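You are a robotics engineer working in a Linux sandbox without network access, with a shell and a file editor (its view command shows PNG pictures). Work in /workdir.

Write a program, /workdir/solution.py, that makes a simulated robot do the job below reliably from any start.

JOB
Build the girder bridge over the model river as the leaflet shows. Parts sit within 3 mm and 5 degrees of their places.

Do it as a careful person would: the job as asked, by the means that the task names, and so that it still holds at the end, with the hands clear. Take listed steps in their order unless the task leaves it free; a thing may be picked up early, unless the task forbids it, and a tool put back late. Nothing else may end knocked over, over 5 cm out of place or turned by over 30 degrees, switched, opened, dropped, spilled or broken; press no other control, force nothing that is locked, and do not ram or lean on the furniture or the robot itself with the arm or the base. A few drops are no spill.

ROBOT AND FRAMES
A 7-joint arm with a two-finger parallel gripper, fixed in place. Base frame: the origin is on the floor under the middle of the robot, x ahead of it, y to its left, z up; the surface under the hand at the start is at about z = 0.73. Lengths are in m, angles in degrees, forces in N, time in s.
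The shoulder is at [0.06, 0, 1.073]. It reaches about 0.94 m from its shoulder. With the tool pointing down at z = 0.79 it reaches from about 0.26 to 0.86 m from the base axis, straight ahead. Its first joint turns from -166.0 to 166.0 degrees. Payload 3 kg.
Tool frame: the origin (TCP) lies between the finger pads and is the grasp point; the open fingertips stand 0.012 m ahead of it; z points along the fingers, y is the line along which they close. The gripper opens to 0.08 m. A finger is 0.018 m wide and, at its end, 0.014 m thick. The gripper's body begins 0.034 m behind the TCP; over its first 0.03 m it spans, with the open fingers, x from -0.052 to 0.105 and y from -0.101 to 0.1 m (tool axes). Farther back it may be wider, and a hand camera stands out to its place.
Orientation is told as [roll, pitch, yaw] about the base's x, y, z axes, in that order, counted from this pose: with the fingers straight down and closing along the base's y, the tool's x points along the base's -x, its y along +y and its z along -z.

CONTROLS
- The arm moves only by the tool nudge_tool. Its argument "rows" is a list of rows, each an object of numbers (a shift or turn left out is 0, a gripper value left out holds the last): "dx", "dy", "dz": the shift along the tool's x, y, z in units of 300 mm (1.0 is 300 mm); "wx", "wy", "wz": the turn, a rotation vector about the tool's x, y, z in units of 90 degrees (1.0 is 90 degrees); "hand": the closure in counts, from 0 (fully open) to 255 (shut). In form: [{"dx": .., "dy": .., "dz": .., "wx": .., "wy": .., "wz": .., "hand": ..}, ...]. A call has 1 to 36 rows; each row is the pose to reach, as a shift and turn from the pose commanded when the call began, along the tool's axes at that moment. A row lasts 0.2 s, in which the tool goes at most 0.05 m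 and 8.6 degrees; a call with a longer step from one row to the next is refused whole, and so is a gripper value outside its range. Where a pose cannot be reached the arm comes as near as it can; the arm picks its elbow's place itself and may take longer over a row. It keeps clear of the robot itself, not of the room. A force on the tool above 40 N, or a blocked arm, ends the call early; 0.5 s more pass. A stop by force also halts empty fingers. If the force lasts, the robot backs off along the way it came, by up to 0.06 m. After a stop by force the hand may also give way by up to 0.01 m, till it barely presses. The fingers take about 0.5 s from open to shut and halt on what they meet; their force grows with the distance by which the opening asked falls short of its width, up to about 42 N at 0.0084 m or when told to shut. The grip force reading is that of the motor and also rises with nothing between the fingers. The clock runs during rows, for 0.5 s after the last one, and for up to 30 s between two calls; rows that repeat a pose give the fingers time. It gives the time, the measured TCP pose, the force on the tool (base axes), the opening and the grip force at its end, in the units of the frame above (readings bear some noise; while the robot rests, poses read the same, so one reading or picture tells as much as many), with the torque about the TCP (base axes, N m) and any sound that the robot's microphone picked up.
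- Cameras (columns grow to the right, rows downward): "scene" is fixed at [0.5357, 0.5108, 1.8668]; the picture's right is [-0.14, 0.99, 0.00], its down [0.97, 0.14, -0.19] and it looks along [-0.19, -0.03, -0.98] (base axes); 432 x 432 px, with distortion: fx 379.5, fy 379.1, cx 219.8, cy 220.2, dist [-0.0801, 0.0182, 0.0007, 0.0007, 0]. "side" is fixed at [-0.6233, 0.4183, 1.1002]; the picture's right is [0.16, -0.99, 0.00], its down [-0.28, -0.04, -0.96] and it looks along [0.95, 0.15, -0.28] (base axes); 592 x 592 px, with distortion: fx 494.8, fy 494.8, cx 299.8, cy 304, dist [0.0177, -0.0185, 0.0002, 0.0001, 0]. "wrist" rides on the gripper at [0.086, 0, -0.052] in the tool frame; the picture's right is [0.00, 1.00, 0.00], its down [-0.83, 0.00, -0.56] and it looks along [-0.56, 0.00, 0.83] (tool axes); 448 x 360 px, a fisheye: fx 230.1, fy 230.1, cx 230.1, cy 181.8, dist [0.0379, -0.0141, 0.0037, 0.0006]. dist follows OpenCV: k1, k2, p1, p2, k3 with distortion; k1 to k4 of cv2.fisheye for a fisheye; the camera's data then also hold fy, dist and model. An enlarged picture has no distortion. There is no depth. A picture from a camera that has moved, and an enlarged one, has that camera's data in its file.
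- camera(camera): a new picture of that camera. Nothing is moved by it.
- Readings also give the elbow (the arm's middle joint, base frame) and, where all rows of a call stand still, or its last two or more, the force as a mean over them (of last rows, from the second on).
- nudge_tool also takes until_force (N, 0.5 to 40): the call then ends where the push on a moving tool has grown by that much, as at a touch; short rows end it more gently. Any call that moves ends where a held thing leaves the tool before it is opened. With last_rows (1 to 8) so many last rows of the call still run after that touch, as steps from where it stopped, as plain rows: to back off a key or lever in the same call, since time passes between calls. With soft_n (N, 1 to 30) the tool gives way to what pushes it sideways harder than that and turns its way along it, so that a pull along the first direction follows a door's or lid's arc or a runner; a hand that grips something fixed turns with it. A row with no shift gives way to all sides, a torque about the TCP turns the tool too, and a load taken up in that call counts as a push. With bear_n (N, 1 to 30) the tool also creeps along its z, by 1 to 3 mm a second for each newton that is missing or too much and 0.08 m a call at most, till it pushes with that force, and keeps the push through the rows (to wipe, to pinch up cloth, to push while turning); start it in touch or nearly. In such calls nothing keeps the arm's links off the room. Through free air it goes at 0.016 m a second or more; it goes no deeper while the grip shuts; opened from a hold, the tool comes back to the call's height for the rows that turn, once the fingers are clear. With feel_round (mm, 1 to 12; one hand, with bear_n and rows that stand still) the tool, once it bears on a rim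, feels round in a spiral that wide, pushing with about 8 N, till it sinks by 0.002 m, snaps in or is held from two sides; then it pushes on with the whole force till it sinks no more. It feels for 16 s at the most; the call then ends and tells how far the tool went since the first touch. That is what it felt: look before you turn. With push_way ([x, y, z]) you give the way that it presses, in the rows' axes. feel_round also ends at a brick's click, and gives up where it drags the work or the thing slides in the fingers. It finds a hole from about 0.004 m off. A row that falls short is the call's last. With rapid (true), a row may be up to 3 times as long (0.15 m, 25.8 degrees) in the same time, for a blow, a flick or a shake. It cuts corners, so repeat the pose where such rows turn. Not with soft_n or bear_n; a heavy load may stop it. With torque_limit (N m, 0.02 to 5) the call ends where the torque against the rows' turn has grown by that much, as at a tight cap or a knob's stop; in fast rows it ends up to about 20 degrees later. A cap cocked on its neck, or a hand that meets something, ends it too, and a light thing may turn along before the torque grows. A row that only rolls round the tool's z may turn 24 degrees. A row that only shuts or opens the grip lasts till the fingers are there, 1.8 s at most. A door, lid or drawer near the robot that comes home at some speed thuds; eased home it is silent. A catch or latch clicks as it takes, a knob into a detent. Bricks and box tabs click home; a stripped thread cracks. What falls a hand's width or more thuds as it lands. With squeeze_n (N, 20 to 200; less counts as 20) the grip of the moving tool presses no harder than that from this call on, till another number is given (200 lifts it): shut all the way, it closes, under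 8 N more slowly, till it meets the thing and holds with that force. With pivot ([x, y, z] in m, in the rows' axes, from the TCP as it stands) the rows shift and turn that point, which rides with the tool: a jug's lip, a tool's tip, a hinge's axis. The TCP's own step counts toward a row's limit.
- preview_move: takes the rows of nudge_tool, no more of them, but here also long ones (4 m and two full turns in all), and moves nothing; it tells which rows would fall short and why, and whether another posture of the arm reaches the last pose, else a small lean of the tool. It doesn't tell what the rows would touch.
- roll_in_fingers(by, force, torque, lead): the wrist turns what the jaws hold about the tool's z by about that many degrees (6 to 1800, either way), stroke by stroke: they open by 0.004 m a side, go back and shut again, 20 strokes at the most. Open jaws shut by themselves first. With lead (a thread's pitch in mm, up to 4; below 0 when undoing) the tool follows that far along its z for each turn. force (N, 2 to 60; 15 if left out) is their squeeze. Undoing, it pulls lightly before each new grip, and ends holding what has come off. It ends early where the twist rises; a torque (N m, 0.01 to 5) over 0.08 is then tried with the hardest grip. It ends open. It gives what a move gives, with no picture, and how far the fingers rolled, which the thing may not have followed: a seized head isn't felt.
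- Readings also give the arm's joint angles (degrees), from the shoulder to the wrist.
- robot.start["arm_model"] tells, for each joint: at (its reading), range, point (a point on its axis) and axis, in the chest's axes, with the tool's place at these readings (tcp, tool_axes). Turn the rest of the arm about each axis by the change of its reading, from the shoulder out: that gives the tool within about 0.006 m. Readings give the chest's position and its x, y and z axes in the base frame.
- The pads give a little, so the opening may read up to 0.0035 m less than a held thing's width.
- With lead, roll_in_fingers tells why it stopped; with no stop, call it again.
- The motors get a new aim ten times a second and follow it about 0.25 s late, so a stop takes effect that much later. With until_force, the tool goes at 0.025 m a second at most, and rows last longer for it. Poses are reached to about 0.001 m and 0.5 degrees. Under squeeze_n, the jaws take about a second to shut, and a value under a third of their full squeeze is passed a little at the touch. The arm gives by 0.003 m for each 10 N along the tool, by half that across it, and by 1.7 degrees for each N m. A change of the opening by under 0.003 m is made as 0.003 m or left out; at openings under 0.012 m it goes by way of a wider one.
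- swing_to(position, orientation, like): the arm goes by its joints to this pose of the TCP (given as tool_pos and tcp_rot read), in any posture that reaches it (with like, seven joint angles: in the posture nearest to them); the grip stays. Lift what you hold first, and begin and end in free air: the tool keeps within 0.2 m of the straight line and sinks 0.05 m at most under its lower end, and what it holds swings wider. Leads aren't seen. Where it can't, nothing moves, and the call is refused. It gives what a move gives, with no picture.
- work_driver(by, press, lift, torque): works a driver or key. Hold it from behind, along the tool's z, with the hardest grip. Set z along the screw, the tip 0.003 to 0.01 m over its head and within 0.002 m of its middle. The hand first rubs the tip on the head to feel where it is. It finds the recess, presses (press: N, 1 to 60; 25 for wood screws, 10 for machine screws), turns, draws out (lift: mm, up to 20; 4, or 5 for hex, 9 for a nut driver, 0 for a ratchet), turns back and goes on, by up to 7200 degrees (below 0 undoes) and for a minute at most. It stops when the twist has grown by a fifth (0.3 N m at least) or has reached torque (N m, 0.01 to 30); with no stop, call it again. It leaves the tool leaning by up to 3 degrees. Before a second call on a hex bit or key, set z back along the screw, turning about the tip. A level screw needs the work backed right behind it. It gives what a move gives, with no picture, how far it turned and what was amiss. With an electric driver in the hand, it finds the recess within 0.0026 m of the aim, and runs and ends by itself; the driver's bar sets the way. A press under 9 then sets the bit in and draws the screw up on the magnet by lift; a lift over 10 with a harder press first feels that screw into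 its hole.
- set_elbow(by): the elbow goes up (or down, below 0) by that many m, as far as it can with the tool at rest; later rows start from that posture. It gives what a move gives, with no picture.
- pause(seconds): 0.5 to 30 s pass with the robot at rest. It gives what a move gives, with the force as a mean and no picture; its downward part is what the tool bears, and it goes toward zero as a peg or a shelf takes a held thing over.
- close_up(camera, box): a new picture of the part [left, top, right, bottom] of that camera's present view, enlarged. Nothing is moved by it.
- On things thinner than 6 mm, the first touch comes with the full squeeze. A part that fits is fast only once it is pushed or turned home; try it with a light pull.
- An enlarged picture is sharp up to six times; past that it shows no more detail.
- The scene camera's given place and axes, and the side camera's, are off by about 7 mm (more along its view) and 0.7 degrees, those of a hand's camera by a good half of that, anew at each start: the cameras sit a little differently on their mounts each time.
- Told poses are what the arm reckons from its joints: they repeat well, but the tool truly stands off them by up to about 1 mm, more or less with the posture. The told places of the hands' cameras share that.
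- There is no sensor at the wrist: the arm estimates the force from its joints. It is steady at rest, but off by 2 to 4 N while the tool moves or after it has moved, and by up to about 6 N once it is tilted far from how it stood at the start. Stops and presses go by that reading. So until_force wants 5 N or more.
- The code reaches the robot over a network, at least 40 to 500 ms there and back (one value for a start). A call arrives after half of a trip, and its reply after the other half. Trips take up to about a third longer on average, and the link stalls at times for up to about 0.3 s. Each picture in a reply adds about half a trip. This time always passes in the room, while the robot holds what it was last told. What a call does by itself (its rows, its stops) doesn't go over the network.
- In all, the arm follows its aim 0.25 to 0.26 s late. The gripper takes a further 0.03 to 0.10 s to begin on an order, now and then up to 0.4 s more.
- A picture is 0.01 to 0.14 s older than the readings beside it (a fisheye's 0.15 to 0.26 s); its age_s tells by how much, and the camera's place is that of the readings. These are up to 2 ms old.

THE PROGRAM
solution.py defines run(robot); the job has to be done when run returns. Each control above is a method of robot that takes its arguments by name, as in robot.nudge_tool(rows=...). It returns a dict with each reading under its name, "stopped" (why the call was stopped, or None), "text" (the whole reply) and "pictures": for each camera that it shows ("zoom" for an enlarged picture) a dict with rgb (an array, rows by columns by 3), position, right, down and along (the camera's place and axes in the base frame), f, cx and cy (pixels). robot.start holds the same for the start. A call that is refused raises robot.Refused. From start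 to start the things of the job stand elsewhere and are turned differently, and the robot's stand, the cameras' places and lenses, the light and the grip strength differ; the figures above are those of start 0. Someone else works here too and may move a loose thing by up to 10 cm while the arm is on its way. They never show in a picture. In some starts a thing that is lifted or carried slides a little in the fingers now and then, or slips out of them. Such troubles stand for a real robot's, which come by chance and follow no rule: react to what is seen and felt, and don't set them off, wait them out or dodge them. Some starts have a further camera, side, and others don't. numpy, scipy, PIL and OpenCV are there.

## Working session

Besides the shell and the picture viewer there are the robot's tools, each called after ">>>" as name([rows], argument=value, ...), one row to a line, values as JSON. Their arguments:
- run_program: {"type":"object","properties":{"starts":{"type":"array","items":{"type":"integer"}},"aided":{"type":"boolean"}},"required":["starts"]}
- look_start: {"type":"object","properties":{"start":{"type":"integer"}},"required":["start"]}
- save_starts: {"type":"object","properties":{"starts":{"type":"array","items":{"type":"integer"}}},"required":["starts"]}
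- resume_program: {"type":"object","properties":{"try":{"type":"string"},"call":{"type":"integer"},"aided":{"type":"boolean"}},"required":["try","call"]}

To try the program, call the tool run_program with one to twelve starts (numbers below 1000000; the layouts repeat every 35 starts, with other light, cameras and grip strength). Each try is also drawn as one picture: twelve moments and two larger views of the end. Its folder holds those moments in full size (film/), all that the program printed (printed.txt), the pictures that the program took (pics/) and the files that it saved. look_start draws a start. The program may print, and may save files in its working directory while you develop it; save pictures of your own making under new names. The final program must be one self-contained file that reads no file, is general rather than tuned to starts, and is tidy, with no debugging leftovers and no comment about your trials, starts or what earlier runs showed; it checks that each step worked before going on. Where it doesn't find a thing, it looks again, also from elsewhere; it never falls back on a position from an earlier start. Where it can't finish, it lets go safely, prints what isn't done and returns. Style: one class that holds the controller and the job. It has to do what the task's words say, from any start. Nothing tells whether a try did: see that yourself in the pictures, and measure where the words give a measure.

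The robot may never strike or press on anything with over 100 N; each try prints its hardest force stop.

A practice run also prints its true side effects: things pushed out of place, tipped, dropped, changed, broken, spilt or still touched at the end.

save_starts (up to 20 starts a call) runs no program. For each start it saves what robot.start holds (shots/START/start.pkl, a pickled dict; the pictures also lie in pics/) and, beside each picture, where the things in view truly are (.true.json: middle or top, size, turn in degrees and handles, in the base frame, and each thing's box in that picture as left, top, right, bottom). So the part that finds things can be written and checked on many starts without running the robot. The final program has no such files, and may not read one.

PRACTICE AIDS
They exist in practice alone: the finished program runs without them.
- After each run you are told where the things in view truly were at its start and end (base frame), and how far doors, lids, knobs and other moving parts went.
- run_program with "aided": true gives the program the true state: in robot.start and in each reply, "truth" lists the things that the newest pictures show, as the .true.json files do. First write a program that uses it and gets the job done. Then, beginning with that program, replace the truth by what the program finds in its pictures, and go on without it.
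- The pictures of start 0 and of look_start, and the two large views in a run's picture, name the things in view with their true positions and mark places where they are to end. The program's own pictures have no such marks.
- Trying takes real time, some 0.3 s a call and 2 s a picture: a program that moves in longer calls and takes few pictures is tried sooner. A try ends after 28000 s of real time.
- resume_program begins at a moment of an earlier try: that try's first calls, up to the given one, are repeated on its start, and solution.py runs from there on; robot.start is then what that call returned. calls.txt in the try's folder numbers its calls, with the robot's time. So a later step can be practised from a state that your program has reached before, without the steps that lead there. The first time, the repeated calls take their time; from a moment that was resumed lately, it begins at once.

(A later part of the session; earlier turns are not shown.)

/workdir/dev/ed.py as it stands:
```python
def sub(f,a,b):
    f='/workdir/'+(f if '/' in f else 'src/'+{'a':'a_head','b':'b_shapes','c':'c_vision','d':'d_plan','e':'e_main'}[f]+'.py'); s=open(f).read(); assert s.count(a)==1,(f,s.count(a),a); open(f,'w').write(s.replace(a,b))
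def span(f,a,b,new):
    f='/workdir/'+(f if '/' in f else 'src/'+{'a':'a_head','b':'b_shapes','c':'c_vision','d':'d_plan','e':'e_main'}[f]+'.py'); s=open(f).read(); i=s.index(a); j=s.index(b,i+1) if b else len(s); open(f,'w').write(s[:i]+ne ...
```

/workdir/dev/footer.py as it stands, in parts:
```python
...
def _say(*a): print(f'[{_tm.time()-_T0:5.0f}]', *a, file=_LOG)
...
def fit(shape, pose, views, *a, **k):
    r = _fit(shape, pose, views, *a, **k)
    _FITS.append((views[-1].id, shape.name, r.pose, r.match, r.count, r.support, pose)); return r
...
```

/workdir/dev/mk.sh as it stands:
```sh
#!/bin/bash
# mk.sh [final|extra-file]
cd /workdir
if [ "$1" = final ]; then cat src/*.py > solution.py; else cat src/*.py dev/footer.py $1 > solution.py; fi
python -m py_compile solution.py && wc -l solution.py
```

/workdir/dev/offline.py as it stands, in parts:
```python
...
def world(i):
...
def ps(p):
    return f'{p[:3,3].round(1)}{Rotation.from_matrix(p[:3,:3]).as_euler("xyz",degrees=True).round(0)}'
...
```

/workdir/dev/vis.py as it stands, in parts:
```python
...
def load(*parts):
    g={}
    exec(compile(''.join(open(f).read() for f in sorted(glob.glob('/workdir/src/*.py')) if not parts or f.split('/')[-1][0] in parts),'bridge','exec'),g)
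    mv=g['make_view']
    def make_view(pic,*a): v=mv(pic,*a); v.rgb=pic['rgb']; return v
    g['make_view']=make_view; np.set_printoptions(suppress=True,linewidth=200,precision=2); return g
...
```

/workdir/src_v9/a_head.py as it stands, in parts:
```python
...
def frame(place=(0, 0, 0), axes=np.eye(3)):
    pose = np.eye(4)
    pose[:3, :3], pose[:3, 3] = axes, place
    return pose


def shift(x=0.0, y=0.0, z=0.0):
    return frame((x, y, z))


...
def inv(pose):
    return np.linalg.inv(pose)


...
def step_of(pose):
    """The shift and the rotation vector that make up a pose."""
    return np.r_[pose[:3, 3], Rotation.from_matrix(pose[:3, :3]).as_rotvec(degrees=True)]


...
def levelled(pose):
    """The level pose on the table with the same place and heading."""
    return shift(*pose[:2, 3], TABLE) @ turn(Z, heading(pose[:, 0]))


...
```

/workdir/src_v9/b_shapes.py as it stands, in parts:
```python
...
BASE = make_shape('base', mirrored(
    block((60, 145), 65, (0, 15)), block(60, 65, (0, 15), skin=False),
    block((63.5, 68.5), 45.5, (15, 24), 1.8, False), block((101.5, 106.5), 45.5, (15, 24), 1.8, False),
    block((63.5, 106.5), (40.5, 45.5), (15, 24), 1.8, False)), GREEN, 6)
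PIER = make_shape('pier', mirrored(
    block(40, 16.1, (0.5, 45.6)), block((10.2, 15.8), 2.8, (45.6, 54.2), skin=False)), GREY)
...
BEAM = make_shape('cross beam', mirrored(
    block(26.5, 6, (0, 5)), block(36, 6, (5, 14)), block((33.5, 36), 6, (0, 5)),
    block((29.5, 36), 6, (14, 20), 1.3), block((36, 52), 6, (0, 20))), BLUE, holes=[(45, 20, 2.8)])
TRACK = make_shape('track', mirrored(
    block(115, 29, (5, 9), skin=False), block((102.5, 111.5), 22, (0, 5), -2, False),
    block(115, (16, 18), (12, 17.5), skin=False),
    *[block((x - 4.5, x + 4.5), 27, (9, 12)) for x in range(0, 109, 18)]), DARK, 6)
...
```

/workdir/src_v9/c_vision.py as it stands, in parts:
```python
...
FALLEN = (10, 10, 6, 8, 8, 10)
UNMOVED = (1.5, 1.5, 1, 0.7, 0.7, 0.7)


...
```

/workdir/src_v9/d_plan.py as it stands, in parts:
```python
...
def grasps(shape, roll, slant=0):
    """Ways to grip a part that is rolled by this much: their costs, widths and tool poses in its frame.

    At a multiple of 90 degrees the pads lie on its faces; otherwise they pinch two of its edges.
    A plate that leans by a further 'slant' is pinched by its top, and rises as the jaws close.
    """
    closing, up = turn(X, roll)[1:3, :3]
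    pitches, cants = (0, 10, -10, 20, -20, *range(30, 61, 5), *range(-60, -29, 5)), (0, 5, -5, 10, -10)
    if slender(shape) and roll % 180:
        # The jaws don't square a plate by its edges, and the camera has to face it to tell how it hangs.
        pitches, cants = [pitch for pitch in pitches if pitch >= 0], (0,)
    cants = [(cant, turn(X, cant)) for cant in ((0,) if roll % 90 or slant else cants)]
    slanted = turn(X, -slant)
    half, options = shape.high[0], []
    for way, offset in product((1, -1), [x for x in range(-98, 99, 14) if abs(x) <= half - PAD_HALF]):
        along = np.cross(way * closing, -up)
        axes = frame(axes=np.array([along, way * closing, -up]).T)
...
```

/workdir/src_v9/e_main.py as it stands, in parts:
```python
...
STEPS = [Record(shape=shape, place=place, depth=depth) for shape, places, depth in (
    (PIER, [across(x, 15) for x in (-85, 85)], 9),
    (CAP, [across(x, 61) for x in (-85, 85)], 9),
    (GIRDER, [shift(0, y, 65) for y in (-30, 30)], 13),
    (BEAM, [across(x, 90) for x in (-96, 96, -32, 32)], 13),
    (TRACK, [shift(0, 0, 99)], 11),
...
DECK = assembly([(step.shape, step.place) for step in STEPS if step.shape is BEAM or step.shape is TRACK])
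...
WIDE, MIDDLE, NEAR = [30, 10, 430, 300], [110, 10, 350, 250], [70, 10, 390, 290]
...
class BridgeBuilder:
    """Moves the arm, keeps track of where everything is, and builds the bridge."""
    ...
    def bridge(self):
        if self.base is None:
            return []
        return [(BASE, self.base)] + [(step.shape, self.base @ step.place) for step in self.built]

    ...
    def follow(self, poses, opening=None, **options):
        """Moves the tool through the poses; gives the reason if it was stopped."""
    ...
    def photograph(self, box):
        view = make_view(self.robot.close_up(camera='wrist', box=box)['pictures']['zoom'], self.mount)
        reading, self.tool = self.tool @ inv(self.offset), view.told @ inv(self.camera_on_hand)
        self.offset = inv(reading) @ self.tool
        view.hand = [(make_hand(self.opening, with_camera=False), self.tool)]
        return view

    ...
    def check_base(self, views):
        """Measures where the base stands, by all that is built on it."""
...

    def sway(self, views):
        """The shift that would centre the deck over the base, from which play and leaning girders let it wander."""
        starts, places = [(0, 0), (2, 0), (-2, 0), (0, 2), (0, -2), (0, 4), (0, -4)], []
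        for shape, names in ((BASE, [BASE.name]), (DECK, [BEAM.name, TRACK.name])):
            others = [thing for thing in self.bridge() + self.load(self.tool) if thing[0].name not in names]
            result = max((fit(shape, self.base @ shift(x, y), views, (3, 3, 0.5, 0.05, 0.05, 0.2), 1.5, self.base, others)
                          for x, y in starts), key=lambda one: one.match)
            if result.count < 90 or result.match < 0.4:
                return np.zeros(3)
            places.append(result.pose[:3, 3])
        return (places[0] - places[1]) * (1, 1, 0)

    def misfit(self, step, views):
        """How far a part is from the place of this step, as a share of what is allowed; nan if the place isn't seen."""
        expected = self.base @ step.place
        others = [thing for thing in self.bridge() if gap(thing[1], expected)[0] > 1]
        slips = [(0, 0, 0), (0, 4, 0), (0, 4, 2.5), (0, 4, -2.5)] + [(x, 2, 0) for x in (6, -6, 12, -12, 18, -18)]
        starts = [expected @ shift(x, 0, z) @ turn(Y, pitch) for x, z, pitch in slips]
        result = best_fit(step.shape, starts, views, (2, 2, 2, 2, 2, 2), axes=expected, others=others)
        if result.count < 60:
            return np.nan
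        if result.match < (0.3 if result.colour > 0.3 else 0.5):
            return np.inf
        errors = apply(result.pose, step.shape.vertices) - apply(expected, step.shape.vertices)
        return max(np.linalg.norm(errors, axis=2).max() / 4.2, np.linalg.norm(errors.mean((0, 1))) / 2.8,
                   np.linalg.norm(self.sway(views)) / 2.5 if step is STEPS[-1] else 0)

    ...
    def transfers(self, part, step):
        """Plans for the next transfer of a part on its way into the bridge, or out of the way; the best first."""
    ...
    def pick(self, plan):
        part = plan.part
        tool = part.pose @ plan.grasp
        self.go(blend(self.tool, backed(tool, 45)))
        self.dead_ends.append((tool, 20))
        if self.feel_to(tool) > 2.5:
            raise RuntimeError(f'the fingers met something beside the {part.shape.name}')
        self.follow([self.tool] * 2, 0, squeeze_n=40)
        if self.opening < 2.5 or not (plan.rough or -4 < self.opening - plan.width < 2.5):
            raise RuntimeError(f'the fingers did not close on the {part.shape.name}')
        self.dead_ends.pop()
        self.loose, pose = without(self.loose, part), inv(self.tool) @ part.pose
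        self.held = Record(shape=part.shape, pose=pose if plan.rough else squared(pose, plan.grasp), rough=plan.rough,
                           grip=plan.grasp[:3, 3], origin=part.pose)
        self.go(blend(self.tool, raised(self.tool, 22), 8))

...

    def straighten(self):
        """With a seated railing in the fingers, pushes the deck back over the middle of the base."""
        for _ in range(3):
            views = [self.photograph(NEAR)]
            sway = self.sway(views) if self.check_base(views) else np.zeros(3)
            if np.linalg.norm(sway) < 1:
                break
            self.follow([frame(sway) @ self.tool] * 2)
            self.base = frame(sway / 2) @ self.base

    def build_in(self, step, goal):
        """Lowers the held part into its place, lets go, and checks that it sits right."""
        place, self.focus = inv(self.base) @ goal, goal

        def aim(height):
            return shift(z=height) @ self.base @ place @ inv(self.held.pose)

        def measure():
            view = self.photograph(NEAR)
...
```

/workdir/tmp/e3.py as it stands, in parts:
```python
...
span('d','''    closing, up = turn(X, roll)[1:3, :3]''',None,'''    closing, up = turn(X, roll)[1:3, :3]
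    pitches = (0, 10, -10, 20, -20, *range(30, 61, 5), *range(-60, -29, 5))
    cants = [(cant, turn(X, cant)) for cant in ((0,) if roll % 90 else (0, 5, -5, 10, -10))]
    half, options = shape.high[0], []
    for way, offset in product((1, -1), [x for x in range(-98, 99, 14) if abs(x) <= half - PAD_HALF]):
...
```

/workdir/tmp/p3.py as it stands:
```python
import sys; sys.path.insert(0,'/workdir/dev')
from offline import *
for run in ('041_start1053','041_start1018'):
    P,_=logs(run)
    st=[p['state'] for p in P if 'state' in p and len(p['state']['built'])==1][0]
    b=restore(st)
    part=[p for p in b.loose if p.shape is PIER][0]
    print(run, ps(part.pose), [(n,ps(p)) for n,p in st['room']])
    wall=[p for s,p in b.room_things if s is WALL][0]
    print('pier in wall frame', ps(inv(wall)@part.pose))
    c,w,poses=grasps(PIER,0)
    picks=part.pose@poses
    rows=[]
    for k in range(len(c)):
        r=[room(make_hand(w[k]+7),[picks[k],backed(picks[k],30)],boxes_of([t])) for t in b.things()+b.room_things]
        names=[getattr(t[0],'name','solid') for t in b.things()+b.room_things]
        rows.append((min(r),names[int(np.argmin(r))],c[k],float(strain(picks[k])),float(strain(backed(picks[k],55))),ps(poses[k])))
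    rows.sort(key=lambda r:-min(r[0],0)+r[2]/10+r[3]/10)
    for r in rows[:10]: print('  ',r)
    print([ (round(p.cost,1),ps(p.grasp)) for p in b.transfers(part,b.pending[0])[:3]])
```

```bash
cd /workdir; python dev/err.py 039 | cut -c1-170; grep -n "complete railing" runs/039_start1015/log.txt; awk '/complete railing 11/{f=1} f' runs/039_start1015/log.txt | grep -v pic | cut -c1-150 | head -90
```

```text
039_start100 pie(0,0)(0,0) cap(1,0)(-1,0) gir(1,0)(1,0) bea(0,0)(0,0)(0,1)(1,0) rai(-1,0)(1,0) dec(1,1) max 1.4
039_start101 pie(1,1)(0,0) cap(0,0)(1,1) gir(1,0)(1,0) bea(1,-2)(1,0)(1,0)(1,1) rai(1,0)(0,-1) dec(0,0) max 1.7
039_start101 pie(-1,0)(-1,0) cap(-1,0)(-1,0) gir(-1,1)(-1,0) bea(-1,0)(-1,-1)(-1,0)(-1,1) rai(0,0)(-2,0) dec(-2,0) max 2.2
039_start101 pie(0,0)(-1,-1) cap(0,-2)(0,0) gir(0,-1)(-1,-1) bea(0,-2)(0,-1)(-1,-3)(0,-1) rai(0,-2)(-1,-1) dec(-1,-2) max 3.1
039_start102 pie(0,1)(0,0) cap(0,0)(1,1) gir(1,0)(1,1) bea(1,-1)(1,2)(1,1)(1,-1) rai(0,0)(1,0) dec(1,1) max 2.0
039_start102 pie(1,1)(-1,-1) cap(1,1)(-1,-1) gir(-1,0)(0,0) bea(-1,1)(-1,2)(-1,0)(-1,0) rai(-1,1)(1,0) dec(0,0) max 1.8
039_start103 pie(1,0)(1,-1) cap(1,-1)(1,0) gir(-1,-1)(0,-1) bea(0,-2)(-1,-1)(-1,0)(0,-1) rai(0,-1)(0,-1) dec(0,-1) max 1.7
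039_start103 pie(0,-1)(-1,1) cap(0,-1)(-1,1) gir(0,-1)(-1,0) bea(-1,-1)(-1,0)(-1,0)(0,2) rai(0,1)(-1,0) dec(1,-1) max 2.0
039_start103 pie(0,0)(0,0) cap(1,-1)(-1,-1) gir(0,-1)(1,0) bea(0,-1)(1,-1)(1,0)(1,0) rai(0,0)(1,0) dec(0,0) max 1.3
039_start103 pie(0,0)(0,0) cap(0,0)(0,0) gir(1,-1)(1,0) bea(1,0)(0,1)(0,-1)(1,0) rai(0,0)(0,-1) dec(0,0) max 1.1
391:[  593] == complete railing 11
427:[  658] == complete railing 12
[  593] == complete railing 11
[  595]   plan 1.63 grasp [42 0 30][180 0 0] open 19.0 direct
[  599]   #310 nudge 20 [] t=444.4 [643.4 315.5 843.8] [28.2, 0.3, 136.3] e [-0.1 1.5 0 0.2 0 0.2] F [-1 -1 0] w 18.8 q [55 1 66 -8 87 -103] 
[  601]   #312 nudge 8 [] t=446.7 [617.6 287 823.1] [0.6, 0.0, 136.3] e [0.4 1.1 -0.7 -0.1 -0.2 0] F [0 -1 3] w 18.8 q [34 5 109 -5 38 -106] 
[  602]   locate railing 1.0 [-0.6 -1.1 1.5 -0.2 0.3 -0.1] [584.5 315 739.5][-0.3 0.2 -43.9] m=0.74/0.23 n=928
[  603]   #314 nudge 2 [] t=448.3 [615.9 287.2 813.7] [0.0, 0.2, 135.8] e [-0.2 0.6 -0.5 0.1 0 0.3] F [0 0 1] w 18.8 q [35 5 110 -5 35 -105] 
[  605]   #315 nudge 5 ['until'] t=450.7 [615.9 286 768.8] [0.0, 0.2, 135.8] e [0 0.8 -0.3 0.3 0.2 0.6] F [0 0 1] w 18.8 q [40 3 108 -4 31 -106] 
[  606]   #316 nudge 2 ['squee'] t=451.9 [615.6 285.8 768.7] [0.0, 0.2, 136.3] e [-0.1 1.2 -0.2 0.3 0.2 0.1] F [0 -1 2] w 5.0 q [40 3 109 -4 31 -106] 
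[  608]   #317 nudge 4 [] t=453.2 [616.2 285.6 791.5] [0.0, 0.2, 136.3] e [0.4 1 -1 0.3 0.2 0.1] F [-1 0 2] w 5.0 q [37 3 109 -4 33 -106] 
[  613]   #318 nudge 19 [] t=457.7 [352 384.9 897.2] [0.1, 0.7, 36.4] e [0.6 0.9 -0.1 0 0 0] F [0 -1 2] w 5.0 q [6 -2 140 1 34 16] 
[  614]   #319 nudge 2 [] t=458.7 [351.8 381.7 896.6] [0.1, 0.2, 36.1] e [0.1 0.4 -0.1 0 -0.1 0.3] F [1 0 0] w 5.0 q [6 -2 141 1 34 16] 
[  618]   hold [-0.6 0 0.7 1.3 0.4 -0.1] m=0.67/0.19 n=332
[  621]   base [0.2 0.2 -0.2 0 0 0] m=0.66
[  625]   #322 nudge 3 ['until'] t=462.3 [350.2 382.1 875.1] [1.1, 0.0, 36.1] e [0.6 0.9 0 0.2 0.1 0.4] F [0 0 0] w 5.0 q [8 -1 142 2 30 14] 
[  627]   hold [0.1 0 0 0 0 0.1] m=0.69/0.20 n=332
[  628]   base [0.1 0.2 0.2 0 0 0] m=0.63
[  631]   #325 nudge 2 [] t=465.1 [351.6 382.8 873] [1.5, -0.4, 36.6] e [-0.5 0.5 0.3 0 -0.2 0.1] F [0 -1 0] w 5.0 q [9 -1 142 3 29 13] 
[  633]   #326 nudge 2 ['until'] t=466.1 [350.1 382 862.3] [1.1, 0.0, 36.1] e [0 0.4 -0.2 0.1 0 0.3] F [0 -1 2] w 5.0 q [10 -1 142 3 28 14] 
[  635]   base [-0.1 0 -0.2 0 0 0] m=0.63
[  640]   #328 nudge 2 [] t=468.2 [350.1 383 862.3] [1.1, 0.0, 36.1] e [0.3 0.5 -0.2 0.1 0 0.3] F [0 -2 2] w 5.0 q [10 -1 142 3 28 14] 
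[  643]   base [-0.4 -0.4 0.2 -0.1 0 0] m=0.61
[  648]   #330 nudge 2 [] t=470.8 [350.2 383 862.3] [1.1, 0.0, 36.1] e [0.2 0.4 -0.2 0.1 0 0.3] F [-1 -2 2] w 25.1 q [10 -1 142 3 28 14] 
[  649]   #331 nudge 5 [] t=472.4 [350.7 382.7 917.4] [1.1, 0.0, 36.1] e [-0.1 1 -0.3 0.1 0 0.3] F [0 0 2] w 25.1 q [3 -1 141 2 36 15] 
[  651]   #334 nudge 8 [] t=474.8 [327 414.2 937.6] [-27.1, 0.0, 36.2] e [-0.1 1.2 -0.2 0.3 0.1 0.3] F [1 0 1] w 25.1 q [9 3 128 -28 60 46] 
[  656]   base [-0.1 -0.1 -0.7 -0.1 0 -0.2] m=0.64
[  658]   misfit railing 0.28 [-0.4 0.3 0.6 -0.1 -0.1 0] [383.9 408.1 831][-0.1 -0.2 36.1] m=0.68/0.19 n=925
[  658] == complete railing 12
[  661]   plan 2.12 grasp [28 0 31.4][180 10 0] open 19.0 direct
[  664]   #338 nudge 20 [] t=482.9 [105.4 743 845.7] [-28.0, -10.3, 140.3] e [0 -0.8 1.6 0.1 0.2 0.1] F [0 0 1] w 19.0 q [44 12 96 -54 17 -8] 
[  666]   #340 nudge 8 [] t=485.3 [130.1 777.5 823.6] [0.5, -10.0, 139.9] e [0.3 -2.2 0.9 0 0.1 0.5] F [1 -1 1] w 19.0 q [64 34 66 -27 53 -47] 
[  667]   #341 set_e 0 ['by'] t=486.5 [130.1 777.6 823.2] [0.4, -10.0, 139.9] e [0 0 0 0 0 0] F [-1 -1 2] w 19.0 q [59 17 67 -7 50 -55] 
[  668]   locate railing 1.0 [0.5 -1.7 2.1 0 0.1 -0.1] [98.8 798.9 740][-0.1 0.2 -39.8] m=0.66/0.21 n=1019
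[  669]   #343 nudge 2 [] t=488.1 [127.4 776.9 815.8] [-0.1, -9.9, 140.3] e [0 0.1 -0.6 0.2 0 -0.2] F [0 0 0] w 19.0 q [60 17 67 -8 49 -55] 
[  670]   #344 nudge 5 ['until'] t=490.5 [121.4 781 770.2] [0.0, -9.8, 140.3] e [0.7 0.6 0.1 0.3 0 -0.4] F [0 0 1] w 19.0 q [66 16 63 -8 48 -55] 
[  672]   #345 nudge 2 ['squee'] t=491.6 [121 782 770.5] [0.0, -9.9, 140.4] e [-0.3 0.1 -0.1 0.3 -0.1 -0.5] F [0 0 2] w 5.0 q [66 16 62 -8 48 -55] 
[  674]   #346 nudge 4 [] t=493.0 [121.4 781.9 792.6] [0.0, -9.8, 140.3] e [0.1 0 -0.3 0.3 0 -0.4] F [0 0 0] w 5.0 q [64 17 64 -8 49 -55] 
[  681]   #347 nudge 20 [] t=497.6 [309.8 465.4 898.9] [-0.2, -9.5, 35.9] e [-1.2 -0.5 -0.4 -0.1 0.1 -0.1] F [-1 0 0] w 5.0 q [10 -15 138 -5 24 31] 
[  683]   hold [-0.9 0 -0.2 0 -0.3 0] m=0.69/0.20 n=332
[  685]   base [-0.2 -0.4 1.9 0 0 0.1] m=0.62
[  689]   #350 nudge 3 ['until'] t=501.3 [308.7 463 876.5] [0.1, -9.9, 36.3] e [-1.4 -0.5 -0.2 -0.2 -0.1 -0.1] F [-1 -1 2] w 5.0 q [13 -17 139 -2 20 2
[  692]   hold [-0.2 0 1.2 0 0.4 0] m=0.74/0.23 n=332
[  693]   base [0.3 -0.7 -0.7 0 0 0] m=0.59
[  697]   #353 nudge 2 [] t=504.3 [309.5 463 874.6] [-0.2, -10.2, 36.4] e [-2.1 -0.2 0.3 -0.1 -0.1 -0.4] F [0 0 1] w 5.0 q [13 -17 139 -3 20 29] 
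[  701]   #354 nudge 2 ['until'] t=505.3 [308.6 462.3 863.9] [-0.2, -10.2, 36.1] e [-1.7 0.1 -0.1 0 -0.1 -0.4] F [-1 0 0] w 5.0 q [15 -17 139 -2 18 30
[  703]   base [-0.2 0.3 -0.2 0.1 0.1 0] m=0.60
[  716]   #356 nudge 2 [] t=507.5 [308.6 462.1 864] [-0.2, -10.2, 36.1] e [-1.6 0 -0.3 0 -0.1 -0.4] F [-1 0 0] w 25.1 q [15 -17 139 -2 18 29] 
[  717]   #357 nudge 5 [] t=509.1 [300.3 456.4 917.6] [-0.2, -10.2, 36.1] e [-1 -0.1 0.1 0 -0.1 -0.4] F [-1 -1 0] w 25.1 q [6 -18 140 -7 25 33] 
[  719]   #360 nudge 8 [] t=511.5 [274.2 486.6 937.4] [-28.2, -10.2, 36.1] e [-1.1 0.1 0.3 0 -0.2 -0.3] F [0 1 2] w 25.1 q [14 -18 122 -28 58 58] 
[  725]   base [-0.2 0 -0.5 0.1 0 0] m=0.62
[  729]   misfit railing 0.38 [-0.6 -0.4 0.6 -0.4 0 -0.1] [331.4 479.1 831.6][-0.3 0 36.2] m=0.66/0.17 n=967
[  734]   #363 nudge 10 [] t=519.0 [335.7 409.1 995.6] [0.2, -1.1, 55.9] e [-1.5 -0.9 -0.5 -0.1 -0.2 -0.1] F [1 0 2] w 79.9 q [-4 -22 136 -2 47 2] 
[  736]   #366 nudge 8 [] t=521.5 [392.9 494.3 990.1] [-0.1, 21.3, 56.1] e [-1.2 -0.2 -1.2 0.1 0 -0.1] F [1 0 1] w 79.9 q [28 -24 92 9 84 -6] 
[  740]   base [-0.3 0.3 -0.7 -0.1 0 0] m=0.63
[  741]   misfit track 0.32 [-0.3 0 0.5 0.3 -0.3 0] [357.4 443.6 829.8][0.3 -0.4 36.3] m=0.76/0.37 n=1438
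[  743]   misfit railing 0.54 [0.3 0 1.4 -0.5 0.3 0] [384.5 407.7 831.7][-0.5 0.3 36.3] m=0.69/0.23 n=1025
[  746]   misfit railing 0.49 [0 -0.8 1 -0.3 0.1 0] [331.6 479.4 831.3][-0.3 0.1 36.3] m=0.69/0.28 n=1171
[  750]   #368 nudge 2 [] t=528.0 [392.9 494.2 990.2] [-0.1, 21.3, 56.1] e [-1 -0.3 -1.3 0.1 0 -0.1] F [1 0 1] w 79.9 q [28 -24 92 9 84 -6] 
[  751]   #369 nudge 1 [] t=528.8 [393 494.2 990.2] [-0.1, 21.3, 56.1] e [-1.1 -0.4 -1.3 0.1 0 -0.1] F [1 0 1] w 79.9 q [28 -24 92 9 84 -6] 
[  751] end
```

```bash
cd /workdir; cat > tmp/e1.py <<'EOF'
import sys; sys.path.insert(0,'/workdir/dev')
from ed import *
span('e','    def sway(self, views):','    def misfit(self','''    def footing(self, views):
        """The pose of the base alone, and the deck's offset on it, which play and leaning girders allow."""
        starts, poses = [(0, 0), (2, 0), (-2, 0), (0, 2), (0, -2), (0, 4), (0, -4)], []
        for shape, names in ((BASE, [BASE.name]), (DECK, [BEAM.name, TRACK.name])):
            others = [thing for thing in self.bridge() + self.load(self.tool) if thing[0].name not in names]
            results = [fit(shape, self.base @ shift(x, y), views, SLID, 1.5, self.base, others) for x, y in starts]
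            best = max(results, key=lambda result: result.match)
            if best.count < 90 or best.match < 0.4:
                return self.base, np.zeros(2)
            poses.append(best.pose)
        return poses[0], (inv(poses[0]) @ poses[1])[:2, 3]

''')
sub('c','UNMOVED = (1.5, 1.5, 1, 0.7, 0.7, 0.7)\n','SLID = (3, 3, 0.5, 0.05, 0.05, 0.2)\nUNMOVED = (1.5, 1.5, 1, 0.7, 0.7, 0.7)\n')
sub('e','np.linalg.norm(self.sway(views)) / 2.5','np.linalg.norm(self.footing(views)[1]) / 2.5')
span('e','    def straighten(self):','    def build_in(self','''    def straighten(self):
        """With a seated railing in the fingers, pushes the deck back over the middle of the base."""
        for _ in range(3):
            views = [self.photograph(NEAR)]
            if not self.check_base(views):
                break
            base, offset = self.footing(views)
            # Lengthwise, a push on one side shears the deck, so there the railing's own offset counts.
            offset[0] = (inv(base) @ self.tool @ self.held.pose)[0, 3]
            if np.linalg.norm(offset) < 1:
                break
            push = levelled(base)[:3, :2] @ -offset
            self.follow([frame(push) @ self.tool] * 2)
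            self.base = frame(push / 2) @ self.base

''')
sub('d','''    pitches, cants = (0, 10, -10, 20, -20, *range(30, 61, 5), *range(-60, -29, 5)), (0, 5, -5, 10, -10)
''','''    pitches = (0, 10, -10, 20, -20, *range(30, 61, 5), *range(-60, -29, 5))
    cants = range(-20, 21, 5) if shape is PIER else range(-10, 11, 5)
''')
EOF
python tmp/e1.py; cat >> dev/footer.py <<'EOF'
_ft = BridgeBuilder.footing
def _footing(b, views):
    r = _ft(b, views); _say('  footing deck', r[1].round(1), 'base', step_of(inv(b.base) @ r[0]), 'railing', (inv(r[0]) @ b.tool @ b.held.pose)[:3, 3] if b.held else ''); return r
BridgeBuilder.footing = _footing
EOF
dev/mk.sh; python tmp/p3.py | grep -v '^   '; cat dev/vis.py | head -20; time python dev/offline.py 3 0 21 27 34
```

```text
1722 solution.py
041_start1053 [786.   80.4 731.3][   0.    1. -126.] [('leaflet', '[717.5 536.1 741.6][ 60.  -2. -39.]'), ('wall', '[850.2  14.3 729.5][   0.   -0. -134.]')]
pier in wall frame [ -2.2 -92.1   1.8][0. 1. 8.]
[(np.float64(5.5), '[-28.   0.  39.][-165.  -10.    0.]'), (np.float64(5.5), '[-28.   0.  40.][-165.  -20.    0.]'), (np.float64(5.5), '[-28.   0.  39.][-165.  -10.    0.]')]
041_start1018 [787.6  81.6 733. ][  -0.    1. -126.] [('wall', '[853.9  13.9 730.1][   0.    0. -134.]')]
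pier in wall frame [ -2.1 -94.7   2.9][-0.  1.  8.]
[(np.float64(4.8), '[-28.    0.   37.6][-165.    0.    0.]'), (np.float64(4.9), '[-28.    0.   37.6][-165.    0.    0.]'), (np.float64(4.9), '[-14.   0.  39.][-165.  -10.    0.]')]
import sys,pickle,cv2,numpy as np,time,glob
def load(*parts):
    g={}
    exec(compile(''.join(open(f).read() for f in sorted(glob.glob('/workdir/src/*.py')) if not parts or f.split('/')[-1][0] in parts),'bridge','exec'),g)
    mv=g['make_view']
    def make_view(pic,*a): v=mv(pic,*a); v.rgb=pic['rgb']; return v
    g['make_view']=make_view; np.set_printoptions(suppress=True,linewidth=200,precision=2); return g
def draw(G,view,things,scale=2,others=(),gam=1.0):
    im=cv2.resize((255*(view.rgb/255.)**gam).astype(np.uint8)[:,:,::-1],None,fx=scale,fy=scale,interpolation=cv2.INTER_CUBIC)
    for t in things:
        shape,pose=t[:2]; col=t[3] if len(t)>3 else (0,255,0)
        idx=G['visible_edges'](view,shape,pose,others)
        uv=(G['project'](view,G['apply'](pose,shape.points[idx]))[0]+.5)*scale-.5
        for u in uv: cv2.circle(im,(int(round(u[0]*8)),int(round(u[1]*8))),6,col,-1,cv2.LINE_AA,3)
        if len(t)>2 and len(uv): cv2.putText(im,t[2],tuple(int(v) for v in uv.mean(0)),0,.45,(255,0,255),1,cv2.LINE_AA)
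    return im
def tile(ims,cols,out):
    H=max(i.shape[0] for i in ims); W=max(i.shape[1] for i in ims); M=np.zeros(((len(ims)+cols-1)//cols*H,cols*W,3),np.uint8)
    for k,i in enumerate(ims): r,c=divmod(k,cols); M[r*H:r*H+i.shape[0],c*W:c*W+i.shape[1]]=i
    cv2.imwrite(out,M)
3 pi:0.3 pi:5.1/p25 ca:1.3 ca:0.2 gi:1.2/p10 gi:0.3 cr:0.1 cr:0.0 cr:0.3 crS:14.9 crS:8.6/p60 cr:2.0/p30 tr:1.9 ra:1.3 ra:1.5 37s
0 pi:0.3 piS:9.7/p45 pi:4.1/p60 ca:0.2 ca:0.2 gi:0.3 gi:3.9/p10 cr:0.2 cr:0.2 cr:0.3 cr:0.1 tr:1.6 ra:1.6 ra:2.0/p10 10s
21 pi:0.5 piS:12.4/p50 pi:5.8/p35 ca:1.0 ca:0.1 gi:0.2 gi:4.0/p10 cr:0.2 cr:0.1 cr:0.1 cr:0.2 tr:2.2 ra:1.3 ra:1.9/p10 11s
27 pi:0.2 piS:15.9/p56 pi:1.9/p35 ca:0.2 ca:0.4 gi:0.2 gi:2.1/p10 cr:0.2 cr:0.2 cr:0.2 cr:0.1 tr:1.6 ra:1.5 ra:1.5 18s
34 pi:0.4 piS:8.6/p55 pi:3.0/p30 ca:0.2 ca:0.3 gi:2.1/p10 gi:1.5/p20 cr:0.2 cr:3.6 cr:0.1 cr:0.1 tr:2.2 ra:1.3 ra:1.6 8s
real	1m24.673s
user	1m23.461s
sys	0m0.880s
```

```bash
cd /workdir; sed -n '68,135p' runs/041_start1007/log.txt | grep -v pic | cut -c1-170; grep -h "plan " runs/041_start1077/log.txt | head -4;  cat > tmp/p4.py <<'EOF'
import sys; sys.path.insert(0,'/workdir/dev')
from offline import *
for i in (0,21,27,34):
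    b=world(i)
    part=[p for p in b.loose if p.shape is PIER and p.tilt>60][0]
    b.built=[STEPS[0]]; b.pending=STEPS[1:]
    for n in range(2):
        pl=b.transfers(part,STEPS[1])
        print(i,[(round(float(p.cost),1),ps(p.grasp)) for p in pl[:3]])
        part.pose=pl[0].goal
EOF
python tmp/p4.py
```

```text
[  162]   #53 set_e 0 ['by'] t=93.1 [246.5 454.7 859.3] [28.2, -0.3, 132.7] e [0 0 0 0 0 0] F [0 2 0] w 52.0 q [26 26 119 0 64 -67] 
[  163]   base [-0.2 -0.3 0.8 -0.1 -0.1 -0.1] m=0.63
[  163]   misfit pier 0.34 [-0.2 0.1 0.9 0 -0.1 0.1] [217.4 426.8 747][0 0 132.6] m=0.68/0.30 n=329
[  163] == complete pier 1
[  168]   plan 9.62 grasp [0 13.6 23][-90 0 -145] open 59.1 berth
[  171]   #57 nudge 19 [] t=101.5 [558.1 122.9 839] [31.1, -35.3, -164.5] e [-1.2 0.7 0.8 0.1 -0.2 0] F [0 0 -1] w 59.0 q [36 12 105 -33 82 -164] 
[  175]   #59 nudge 13 [] t=104.9 [559.5 87.3 1084] [3.5, -35.1, -164.7] e [-1.7 0.1 0.4 0 -0.2 0.3] F [0 2 -1] w 59.0 q [16 12 94 -8 105 -182] 
[  176]   locate pier 1.0 [-0.4 -0.1 -0.2 -0.9 0.3 -0.1] [543.2 39.8 747.6][91.5 0.1 -162.4] m=0.54/0.18 n=306
[  176]   locate pier 1.0 [-0.2 -0.1 -0.1 -0.2 0 0.1] [529.3 83.9 746.5][-88.7 0.1 -162.3] m=0.66/0.21 n=257
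[  182]   plan 10.68 grasp [-28 -11.1 23][-80 0 -40] open 59.1 berth
[  186]   #63 nudge 24 [] t=114.4 [571.5 133 903.3] [11.5, 45.7, 75.9] e [1.7 -0.3 0.9 -0.3 0 0.6] F [0 1 -1] w 59.0 q [32 -4 100 -24 88 -38] 
[  187]   #64 nudge 8 [] t=116.6 [574.9 148.8 844.7] [-37.8, 40.2, 18.0] e [0.9 0.2 1 0 0.2 0.1] F [1 1 -1] w 59.0 q [41 -11 97 -26 85 6] 
[  189]   #66 nudge 8 [] t=119.0 [587.8 104.5 913.6] [-10.0, 39.9, 17.6] e [1 -0.8 0.7 0 0 0.2] F [1 2 -1] w 59.0 q [34 -10 94 -7 92 -5] 
[  190]   locate pier 1.0 [1 1 -0.2 1.8 0.3 -0.3] [528.3 83.9 746.1][-88.1 -0.3 -162.7] m=0.80/0.33 n=284
[  190]   locate pier 1.0 [-0.1 0.2 0.1 -0.1 0 -0.2] [542 40.1 747.9][91.9 -0.2 -162.7] m=0.67/0.32 n=342
[  191]   #68 nudge 4 [] t=120.8 [586.9 86.3 791.1] [-10.1, 40.2, 17.0] e [1 -0.8 1.2 -0.1 0.2 0.2] F [0 2 0] w 59.0 q [45 -11 95 -6 80 -5] 
[  192]   #69 nudge 5 ['until'] t=123.1 [562.4 70.4 757.9] [-10.1, 40.1, 17.0] e [1.4 -0.7 1 -0.1 0.3 0.2] F [0 2 -1] w 59.0 q [45 -11 101 -6 73 -5] 
[  193]   #70 nudge 2 ['squee'] t=124.8 [562.7 70.8 758.7] [-9.8, 40.0, 17.3] e [1.6 -0.6 0.1 -0.2 0.2 0] F [-1 1 3] w 47.9 q [45 -11 101 -6 73 -5] 
[  193] == recover 1
[  194]   #71 nudge 2 [] t=126.0 [562.7 70.7 757.7] [-9.8, 40.0, 17.3] e [1 -0.5 0.9 -0.2 0.2 0] F [0 2 -1] w 54.9 q [45 -11 101 -6 73 -5] 
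[  196]   #72 nudge 9 [] t=128.5 [553.6 90.5 920.5] [-9.7, 40.0, 17.3] e [1 -0.5 0.6 -0.3 0.2 0] F [0 1 -1] w 54.9 q [27 -11 104 -8 89 -5] 
[  196] == rescan 1
[  198]   #74 nudge 11 [] t=131.6 [502.9 36.9 994.5] [0.0, -1.0, 4.6] e [0.5 -0.4 -0.4 0 0.2 0.3] F [-1 2 1] w 79.9 q [-13 -15 145 -5 46 4] 
[  200]   #77 nudge 13 [] t=135.1 [569 95.2 991.1] [0.0, 20.9, 64.8] e [1 0.1 0.2 -0.2 0 0.2] F [0 1 -1] w 79.9 q [8 -10 120 -16 67 -42] 
[  209] == complete pier 1
[  219]   plan 10.31 grasp [0 -13.6 23][90 0 145] open 59.1 berth
[  222]   #81 nudge 23 [] t=151.3 [546.9 113.8 841.3] [28.5, -23.2, -160.4] e [-1.5 0.4 1.1 0 -0.1 0.2] F [0 1 0] w 58.8 q [26 2 120 -32 63 -162] 
[  225]   #83 nudge 12 [] t=154.4 [564.4 72.5 828.6] [0.3, -35.6, -160.3] e [-2 0.8 0.5 0.1 -0.2 0] F [0 2 0] w 58.8 q [34 3 106 -8 76 -185] 
[  226]   locate pier 1.0 [-0.3 -0.4 0.8 -0.9 0.1 0.4] [528.7 81.6 747.1][-90.5 0.1 -160.4] m=0.75/0.31 n=303
[  226]   locate pier 1.0 [0 0 -0.1 0.1 0.1 0] [544.2 38.1 746.7][89.6 0.1 -160.3] m=0.64/0.30 n=347
[  227]   #85 nudge 2 [] t=155.8 [560.2 69.2 796.9] [0.3, -35.0, -160.3] e [-1.4 1 0.7 -0.1 -0.1 0] F [0 1 -1] w 58.8 q [37 3 107 -8 71 -184] 
[  228]   #86 nudge 5 ['until'] t=158.2 [535.4 61 760.9] [0.3, -35.0, -160.3] e [-1.5 0.7 0.4 -0.3 0 0.1] F [0 2 0] w 58.8 q [38 3 112 -9 65 -184] 
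[  229]   #87 nudge 2 ['squee'] t=159.4 [535.6 61 761] [0.2, -35.0, -160.7] e [-1.4 0.7 0.2 0.1 0 0.4] F [0 2 -1] w 45.8 q [38 3 112 -9 65 -184] 
[  231]   #88 nudge 4 [] t=160.8 [535.3 60.6 782.8] [0.3, -35.0, -160.7] e [-1.7 1 0.6 0 0 0.4] F [1 2 -2] w 45.8 q [35 4 113 -9 67 -184] 
[  231] == set_down 1
[  238]   #89 nudge 24 [] t=166.9 [519 105 805.8] [22.8, -31.6, 160.7] e [-0.8 1.1 0.4 0.1 0.1 0.2] F [0 1 -2] w 45.8 q [33 0 112 -3 73 -151] 
[  244]   #90 nudge 24 [] t=172.3 [516.6 112.3 834.6] [35.6, 39.9, 61.4] e [1.2 -0.2 0.4 -0.1 -0.1 -0.1] F [1 1 -3] w 45.8 q [41 -20 100 10 94 -43] 
[  247]   #91 nudge 7 [] t=174.3 [496.7 141.3 831.5] [0.0, 55.1, 11.7] e [1 -0.6 0.2 -0.1 -0.1 0] F [0 1 -2] w 45.8 q [44 -26 99 16 98 -8] 
[  247]   hold [-0.4 0.5 -0.2 0.1 0.1 -0.1] m=0.83/0.16 n=150
[  250]   #93 nudge 4 ['until'] t=176.7 [496.2 141.1 795.4] [0.0, 55.1, 11.7] e [0.7 -0.5 0.3 -0.1 0 0] F [0 2 -1] w 45.8 q [48 -25 98 17 95 -9] 
[  251]   hold [0.1 0 0.3 0 0.6 0] m=0.84/0.16 n=150
[  253]   #95 nudge 2 ['until'] t=178.2 [495.6 140.6 783.9] [-0.7, 54.5, 11.2] e [1.3 -0.8 0.7 0.1 0 0.2] F [0 0 -1] w 45.8 q [49 -24 98 18 93 -8] 
[  254]   #96 nudge 2 ['until'] t=179.5 [496.9 141.3 778.2] [0.0, 54.6, 11.3] e [4.5 -0.8 -2.5 -0.3 0.1 0.4] F [0 2 -1] w 45.8 q [50 -24 98 18 93 -8] stopped in row 2: th
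[  255]   #97 nudge 2 [] t=180.7 [496.2 141.2 778.4] [0.0, 54.6, 11.3] e [0.6 0 0.5 0 0 0] F [1 1 -2] w 65.8 q [49 -24 98 18 93 -8] 
[  256]   #98 nudge 5 [] t=182.2 [540.6 149.9 809.8] [0.0, 54.6, 11.3] e [0.5 -0.1 0.9 0 0 0] F [0 1 -2] w 65.8 q [52 -23 86 17 101 -7] 
[  256] == complete pier 1
[  257]   plan 1.80 grasp [0 0 40.6][180 35 180] open 46.2 direct
[  260]   #101 nudge 21 [] t=187.3 [425.5 206.9 831.7] [-28.3, 55.1, 101.7] e [-0.5 1.3 -0.4 0.6 0.1 -0.1] F [1 0 1] w 45.8 q [21 -30 144 -70 54 -5] 
[  261]   #103 nudge 8 [] t=189.7 [469.9 200.8 821] [1.0, 54.9, 102.2] e [-0.3 1.2 0.7 0.3 0.1 -0.1] F [1 2 0] w 45.8 q [31 -25 126 -37 64 -32] 
[  262]   locate pier 1.0 [0 -0.1 -0.6 -0.2 -0.3 -0.4] [487.6 115.7 778.4][-32.7 89.7 69] m=0.66/0.32 n=342
[  262]   locate pier 1.0 [0 0 0 0.1 0.1 0] [478.3 160.8 778.6][154.9 89.6 76.5] m=0.71/0.26 n=268
[  263]   #105 nudge 2 [] t=191.1 [471.9 193.2 804.1] [0.1, 54.8, 101.5] e [-0.2 1 0.2 0.1 0 -0.1] F [0 2 0] w 45.8 q [33 -25 126 -38 61 -31] 
[  264]   #106 nudge 5 ['until'] t=193.5 [479.8 156 778] [0.1, 54.9, 101.5] e [0.3 0.5 0.9 0 0 0] F [0 1 0] w 45.8 q [36 -28 128 -40 55 -30] 
[  265]   #107 nudge 2 ['squee'] t=194.7 [479.4 156.6 777.9] [0.1, 54.8, 101.5] e [-0.1 0.8 0.4 0 -0.1 0] F [0 1 0] w 32.0 q [36 -27 128 -40 55 -30] 
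[  133]   plan 0.19 grasp [0 0 37.6][180 0 180] open 46.2 direct
[  167]   plan 9.62 grasp [0 13.6 23][-90 0 -145] open 59.1 berth
[  182]   plan 11.44 grasp [0 -13.5 23][90 0 150] open 59.1 berth
[  214]   plan 3.67 grasp [-14 0 39.9][180 -55 0] open 46.2 direct
0 [(10.2, '[-28.   10.7  23. ][85. -0. 50.]'), (10.4, '[-28.   11.1  23. ][90.  0. 40.]'), (10.9, '[-28.   10.9  23. ][90. -0. 45.]')]
0 [(2.6, '[-14.    0.   39.4][180. -60.   0.]'), (3.0, '[-28.    0.   39.4][180. -60.   0.]')]
21 [(12.7, '[-28.   11.1  23. ][90.  0. 40.]'), (12.9, '[-28.   10.9  23. ][90. -0. 45.]'), (14.7, '[-28.   13.6  23. ][90.  0. 35.]')]
21 [(5.8, '[ 0.   0.  40.6][180.  35. 180.]'), (6.0, '[-14.    0.   40.5][180.  30. 180.]')]
27 [(16.5, '[ 0.  18.6 23. ][ 75.   0. -35.]'), (17.8, '[ 0.  16.1 23. ][ 75.   0. -35.]'), (18.4, '[ 0.  18.6 23. ][ 75.   0. -35.]')]
27 [(3.8, '[14.   0.  39.4][180. -60. 180.]'), (4.0, '[28.   0.  39.4][180. -60. 180.]')]
34 [(8.4, '[ 0.  13.6 23. ][ -90.    0. -145.]'), (9.0, '[ 0.  13.6 23. ][ -90.    0. -145.]')]
34 [(2.9, '[ 0.   0.  40.5][180.  30. 180.]')]
```

```bash
cd /workdir; grep -n "squee" runs/041_start1018/log.txt | head -3 | cut -c1-170; cat > tmp/e2.py <<'EOF'
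import sys; sys.path.insert(0,'/workdir/dev')
from ed import *
sub('d','''range(-20, 21, 5) if shape is PIER else''','''range(-20, 21, 5) if shape is PIER and roll == 0 else''')
sub('e','''        if self.opening < 2.5 or not (plan.rough or -4 < self.opening - plan.width < 2.5):
''','''        # Jaws that come at a slant may square the part only once it is lifted.
        slack = 2.5 + 20 * np.sort(abs(plan.grasp[:3, 1]))[1]
        if self.opening < 2.5 or not (plan.rough or -4 < self.opening - plan.width < slack):
''')
EOF
python tmp/e2.py; dev/mk.sh
```

```text
48:[  155]   #37 nudge 2 ['squee'] t=78.0 [141.7 645.9 775.8] [0.0, -0.1, 130.4] e [0.1 -0.7 1.4 0 0.4 0.2] F [1 1 3] w 32.0 q [46 22 101 -26 38 -32] 
84:[  203]   #67 nudge 2 ['squee'] t=121.7 [803 101.5 770.9] [-9.9, 19.7, 53.6] e [-1.2 0.3 -2.5 0 -0.5 -0.1] F [0 2 2] w 32.2 q [68 -10 56 -12 66 -36] 
112:[  230]   #89 nudge 2 ['squee'] t=151.8 [118.6 511.4 751.3] [-9.8, 4.0, 161.2] e [-0.9 0.8 0.5 0.1 0.2 -0.5] F [0 0 2] w 37.4 q [32 5 132 -50 10 -36] 
1724 solution.py
```

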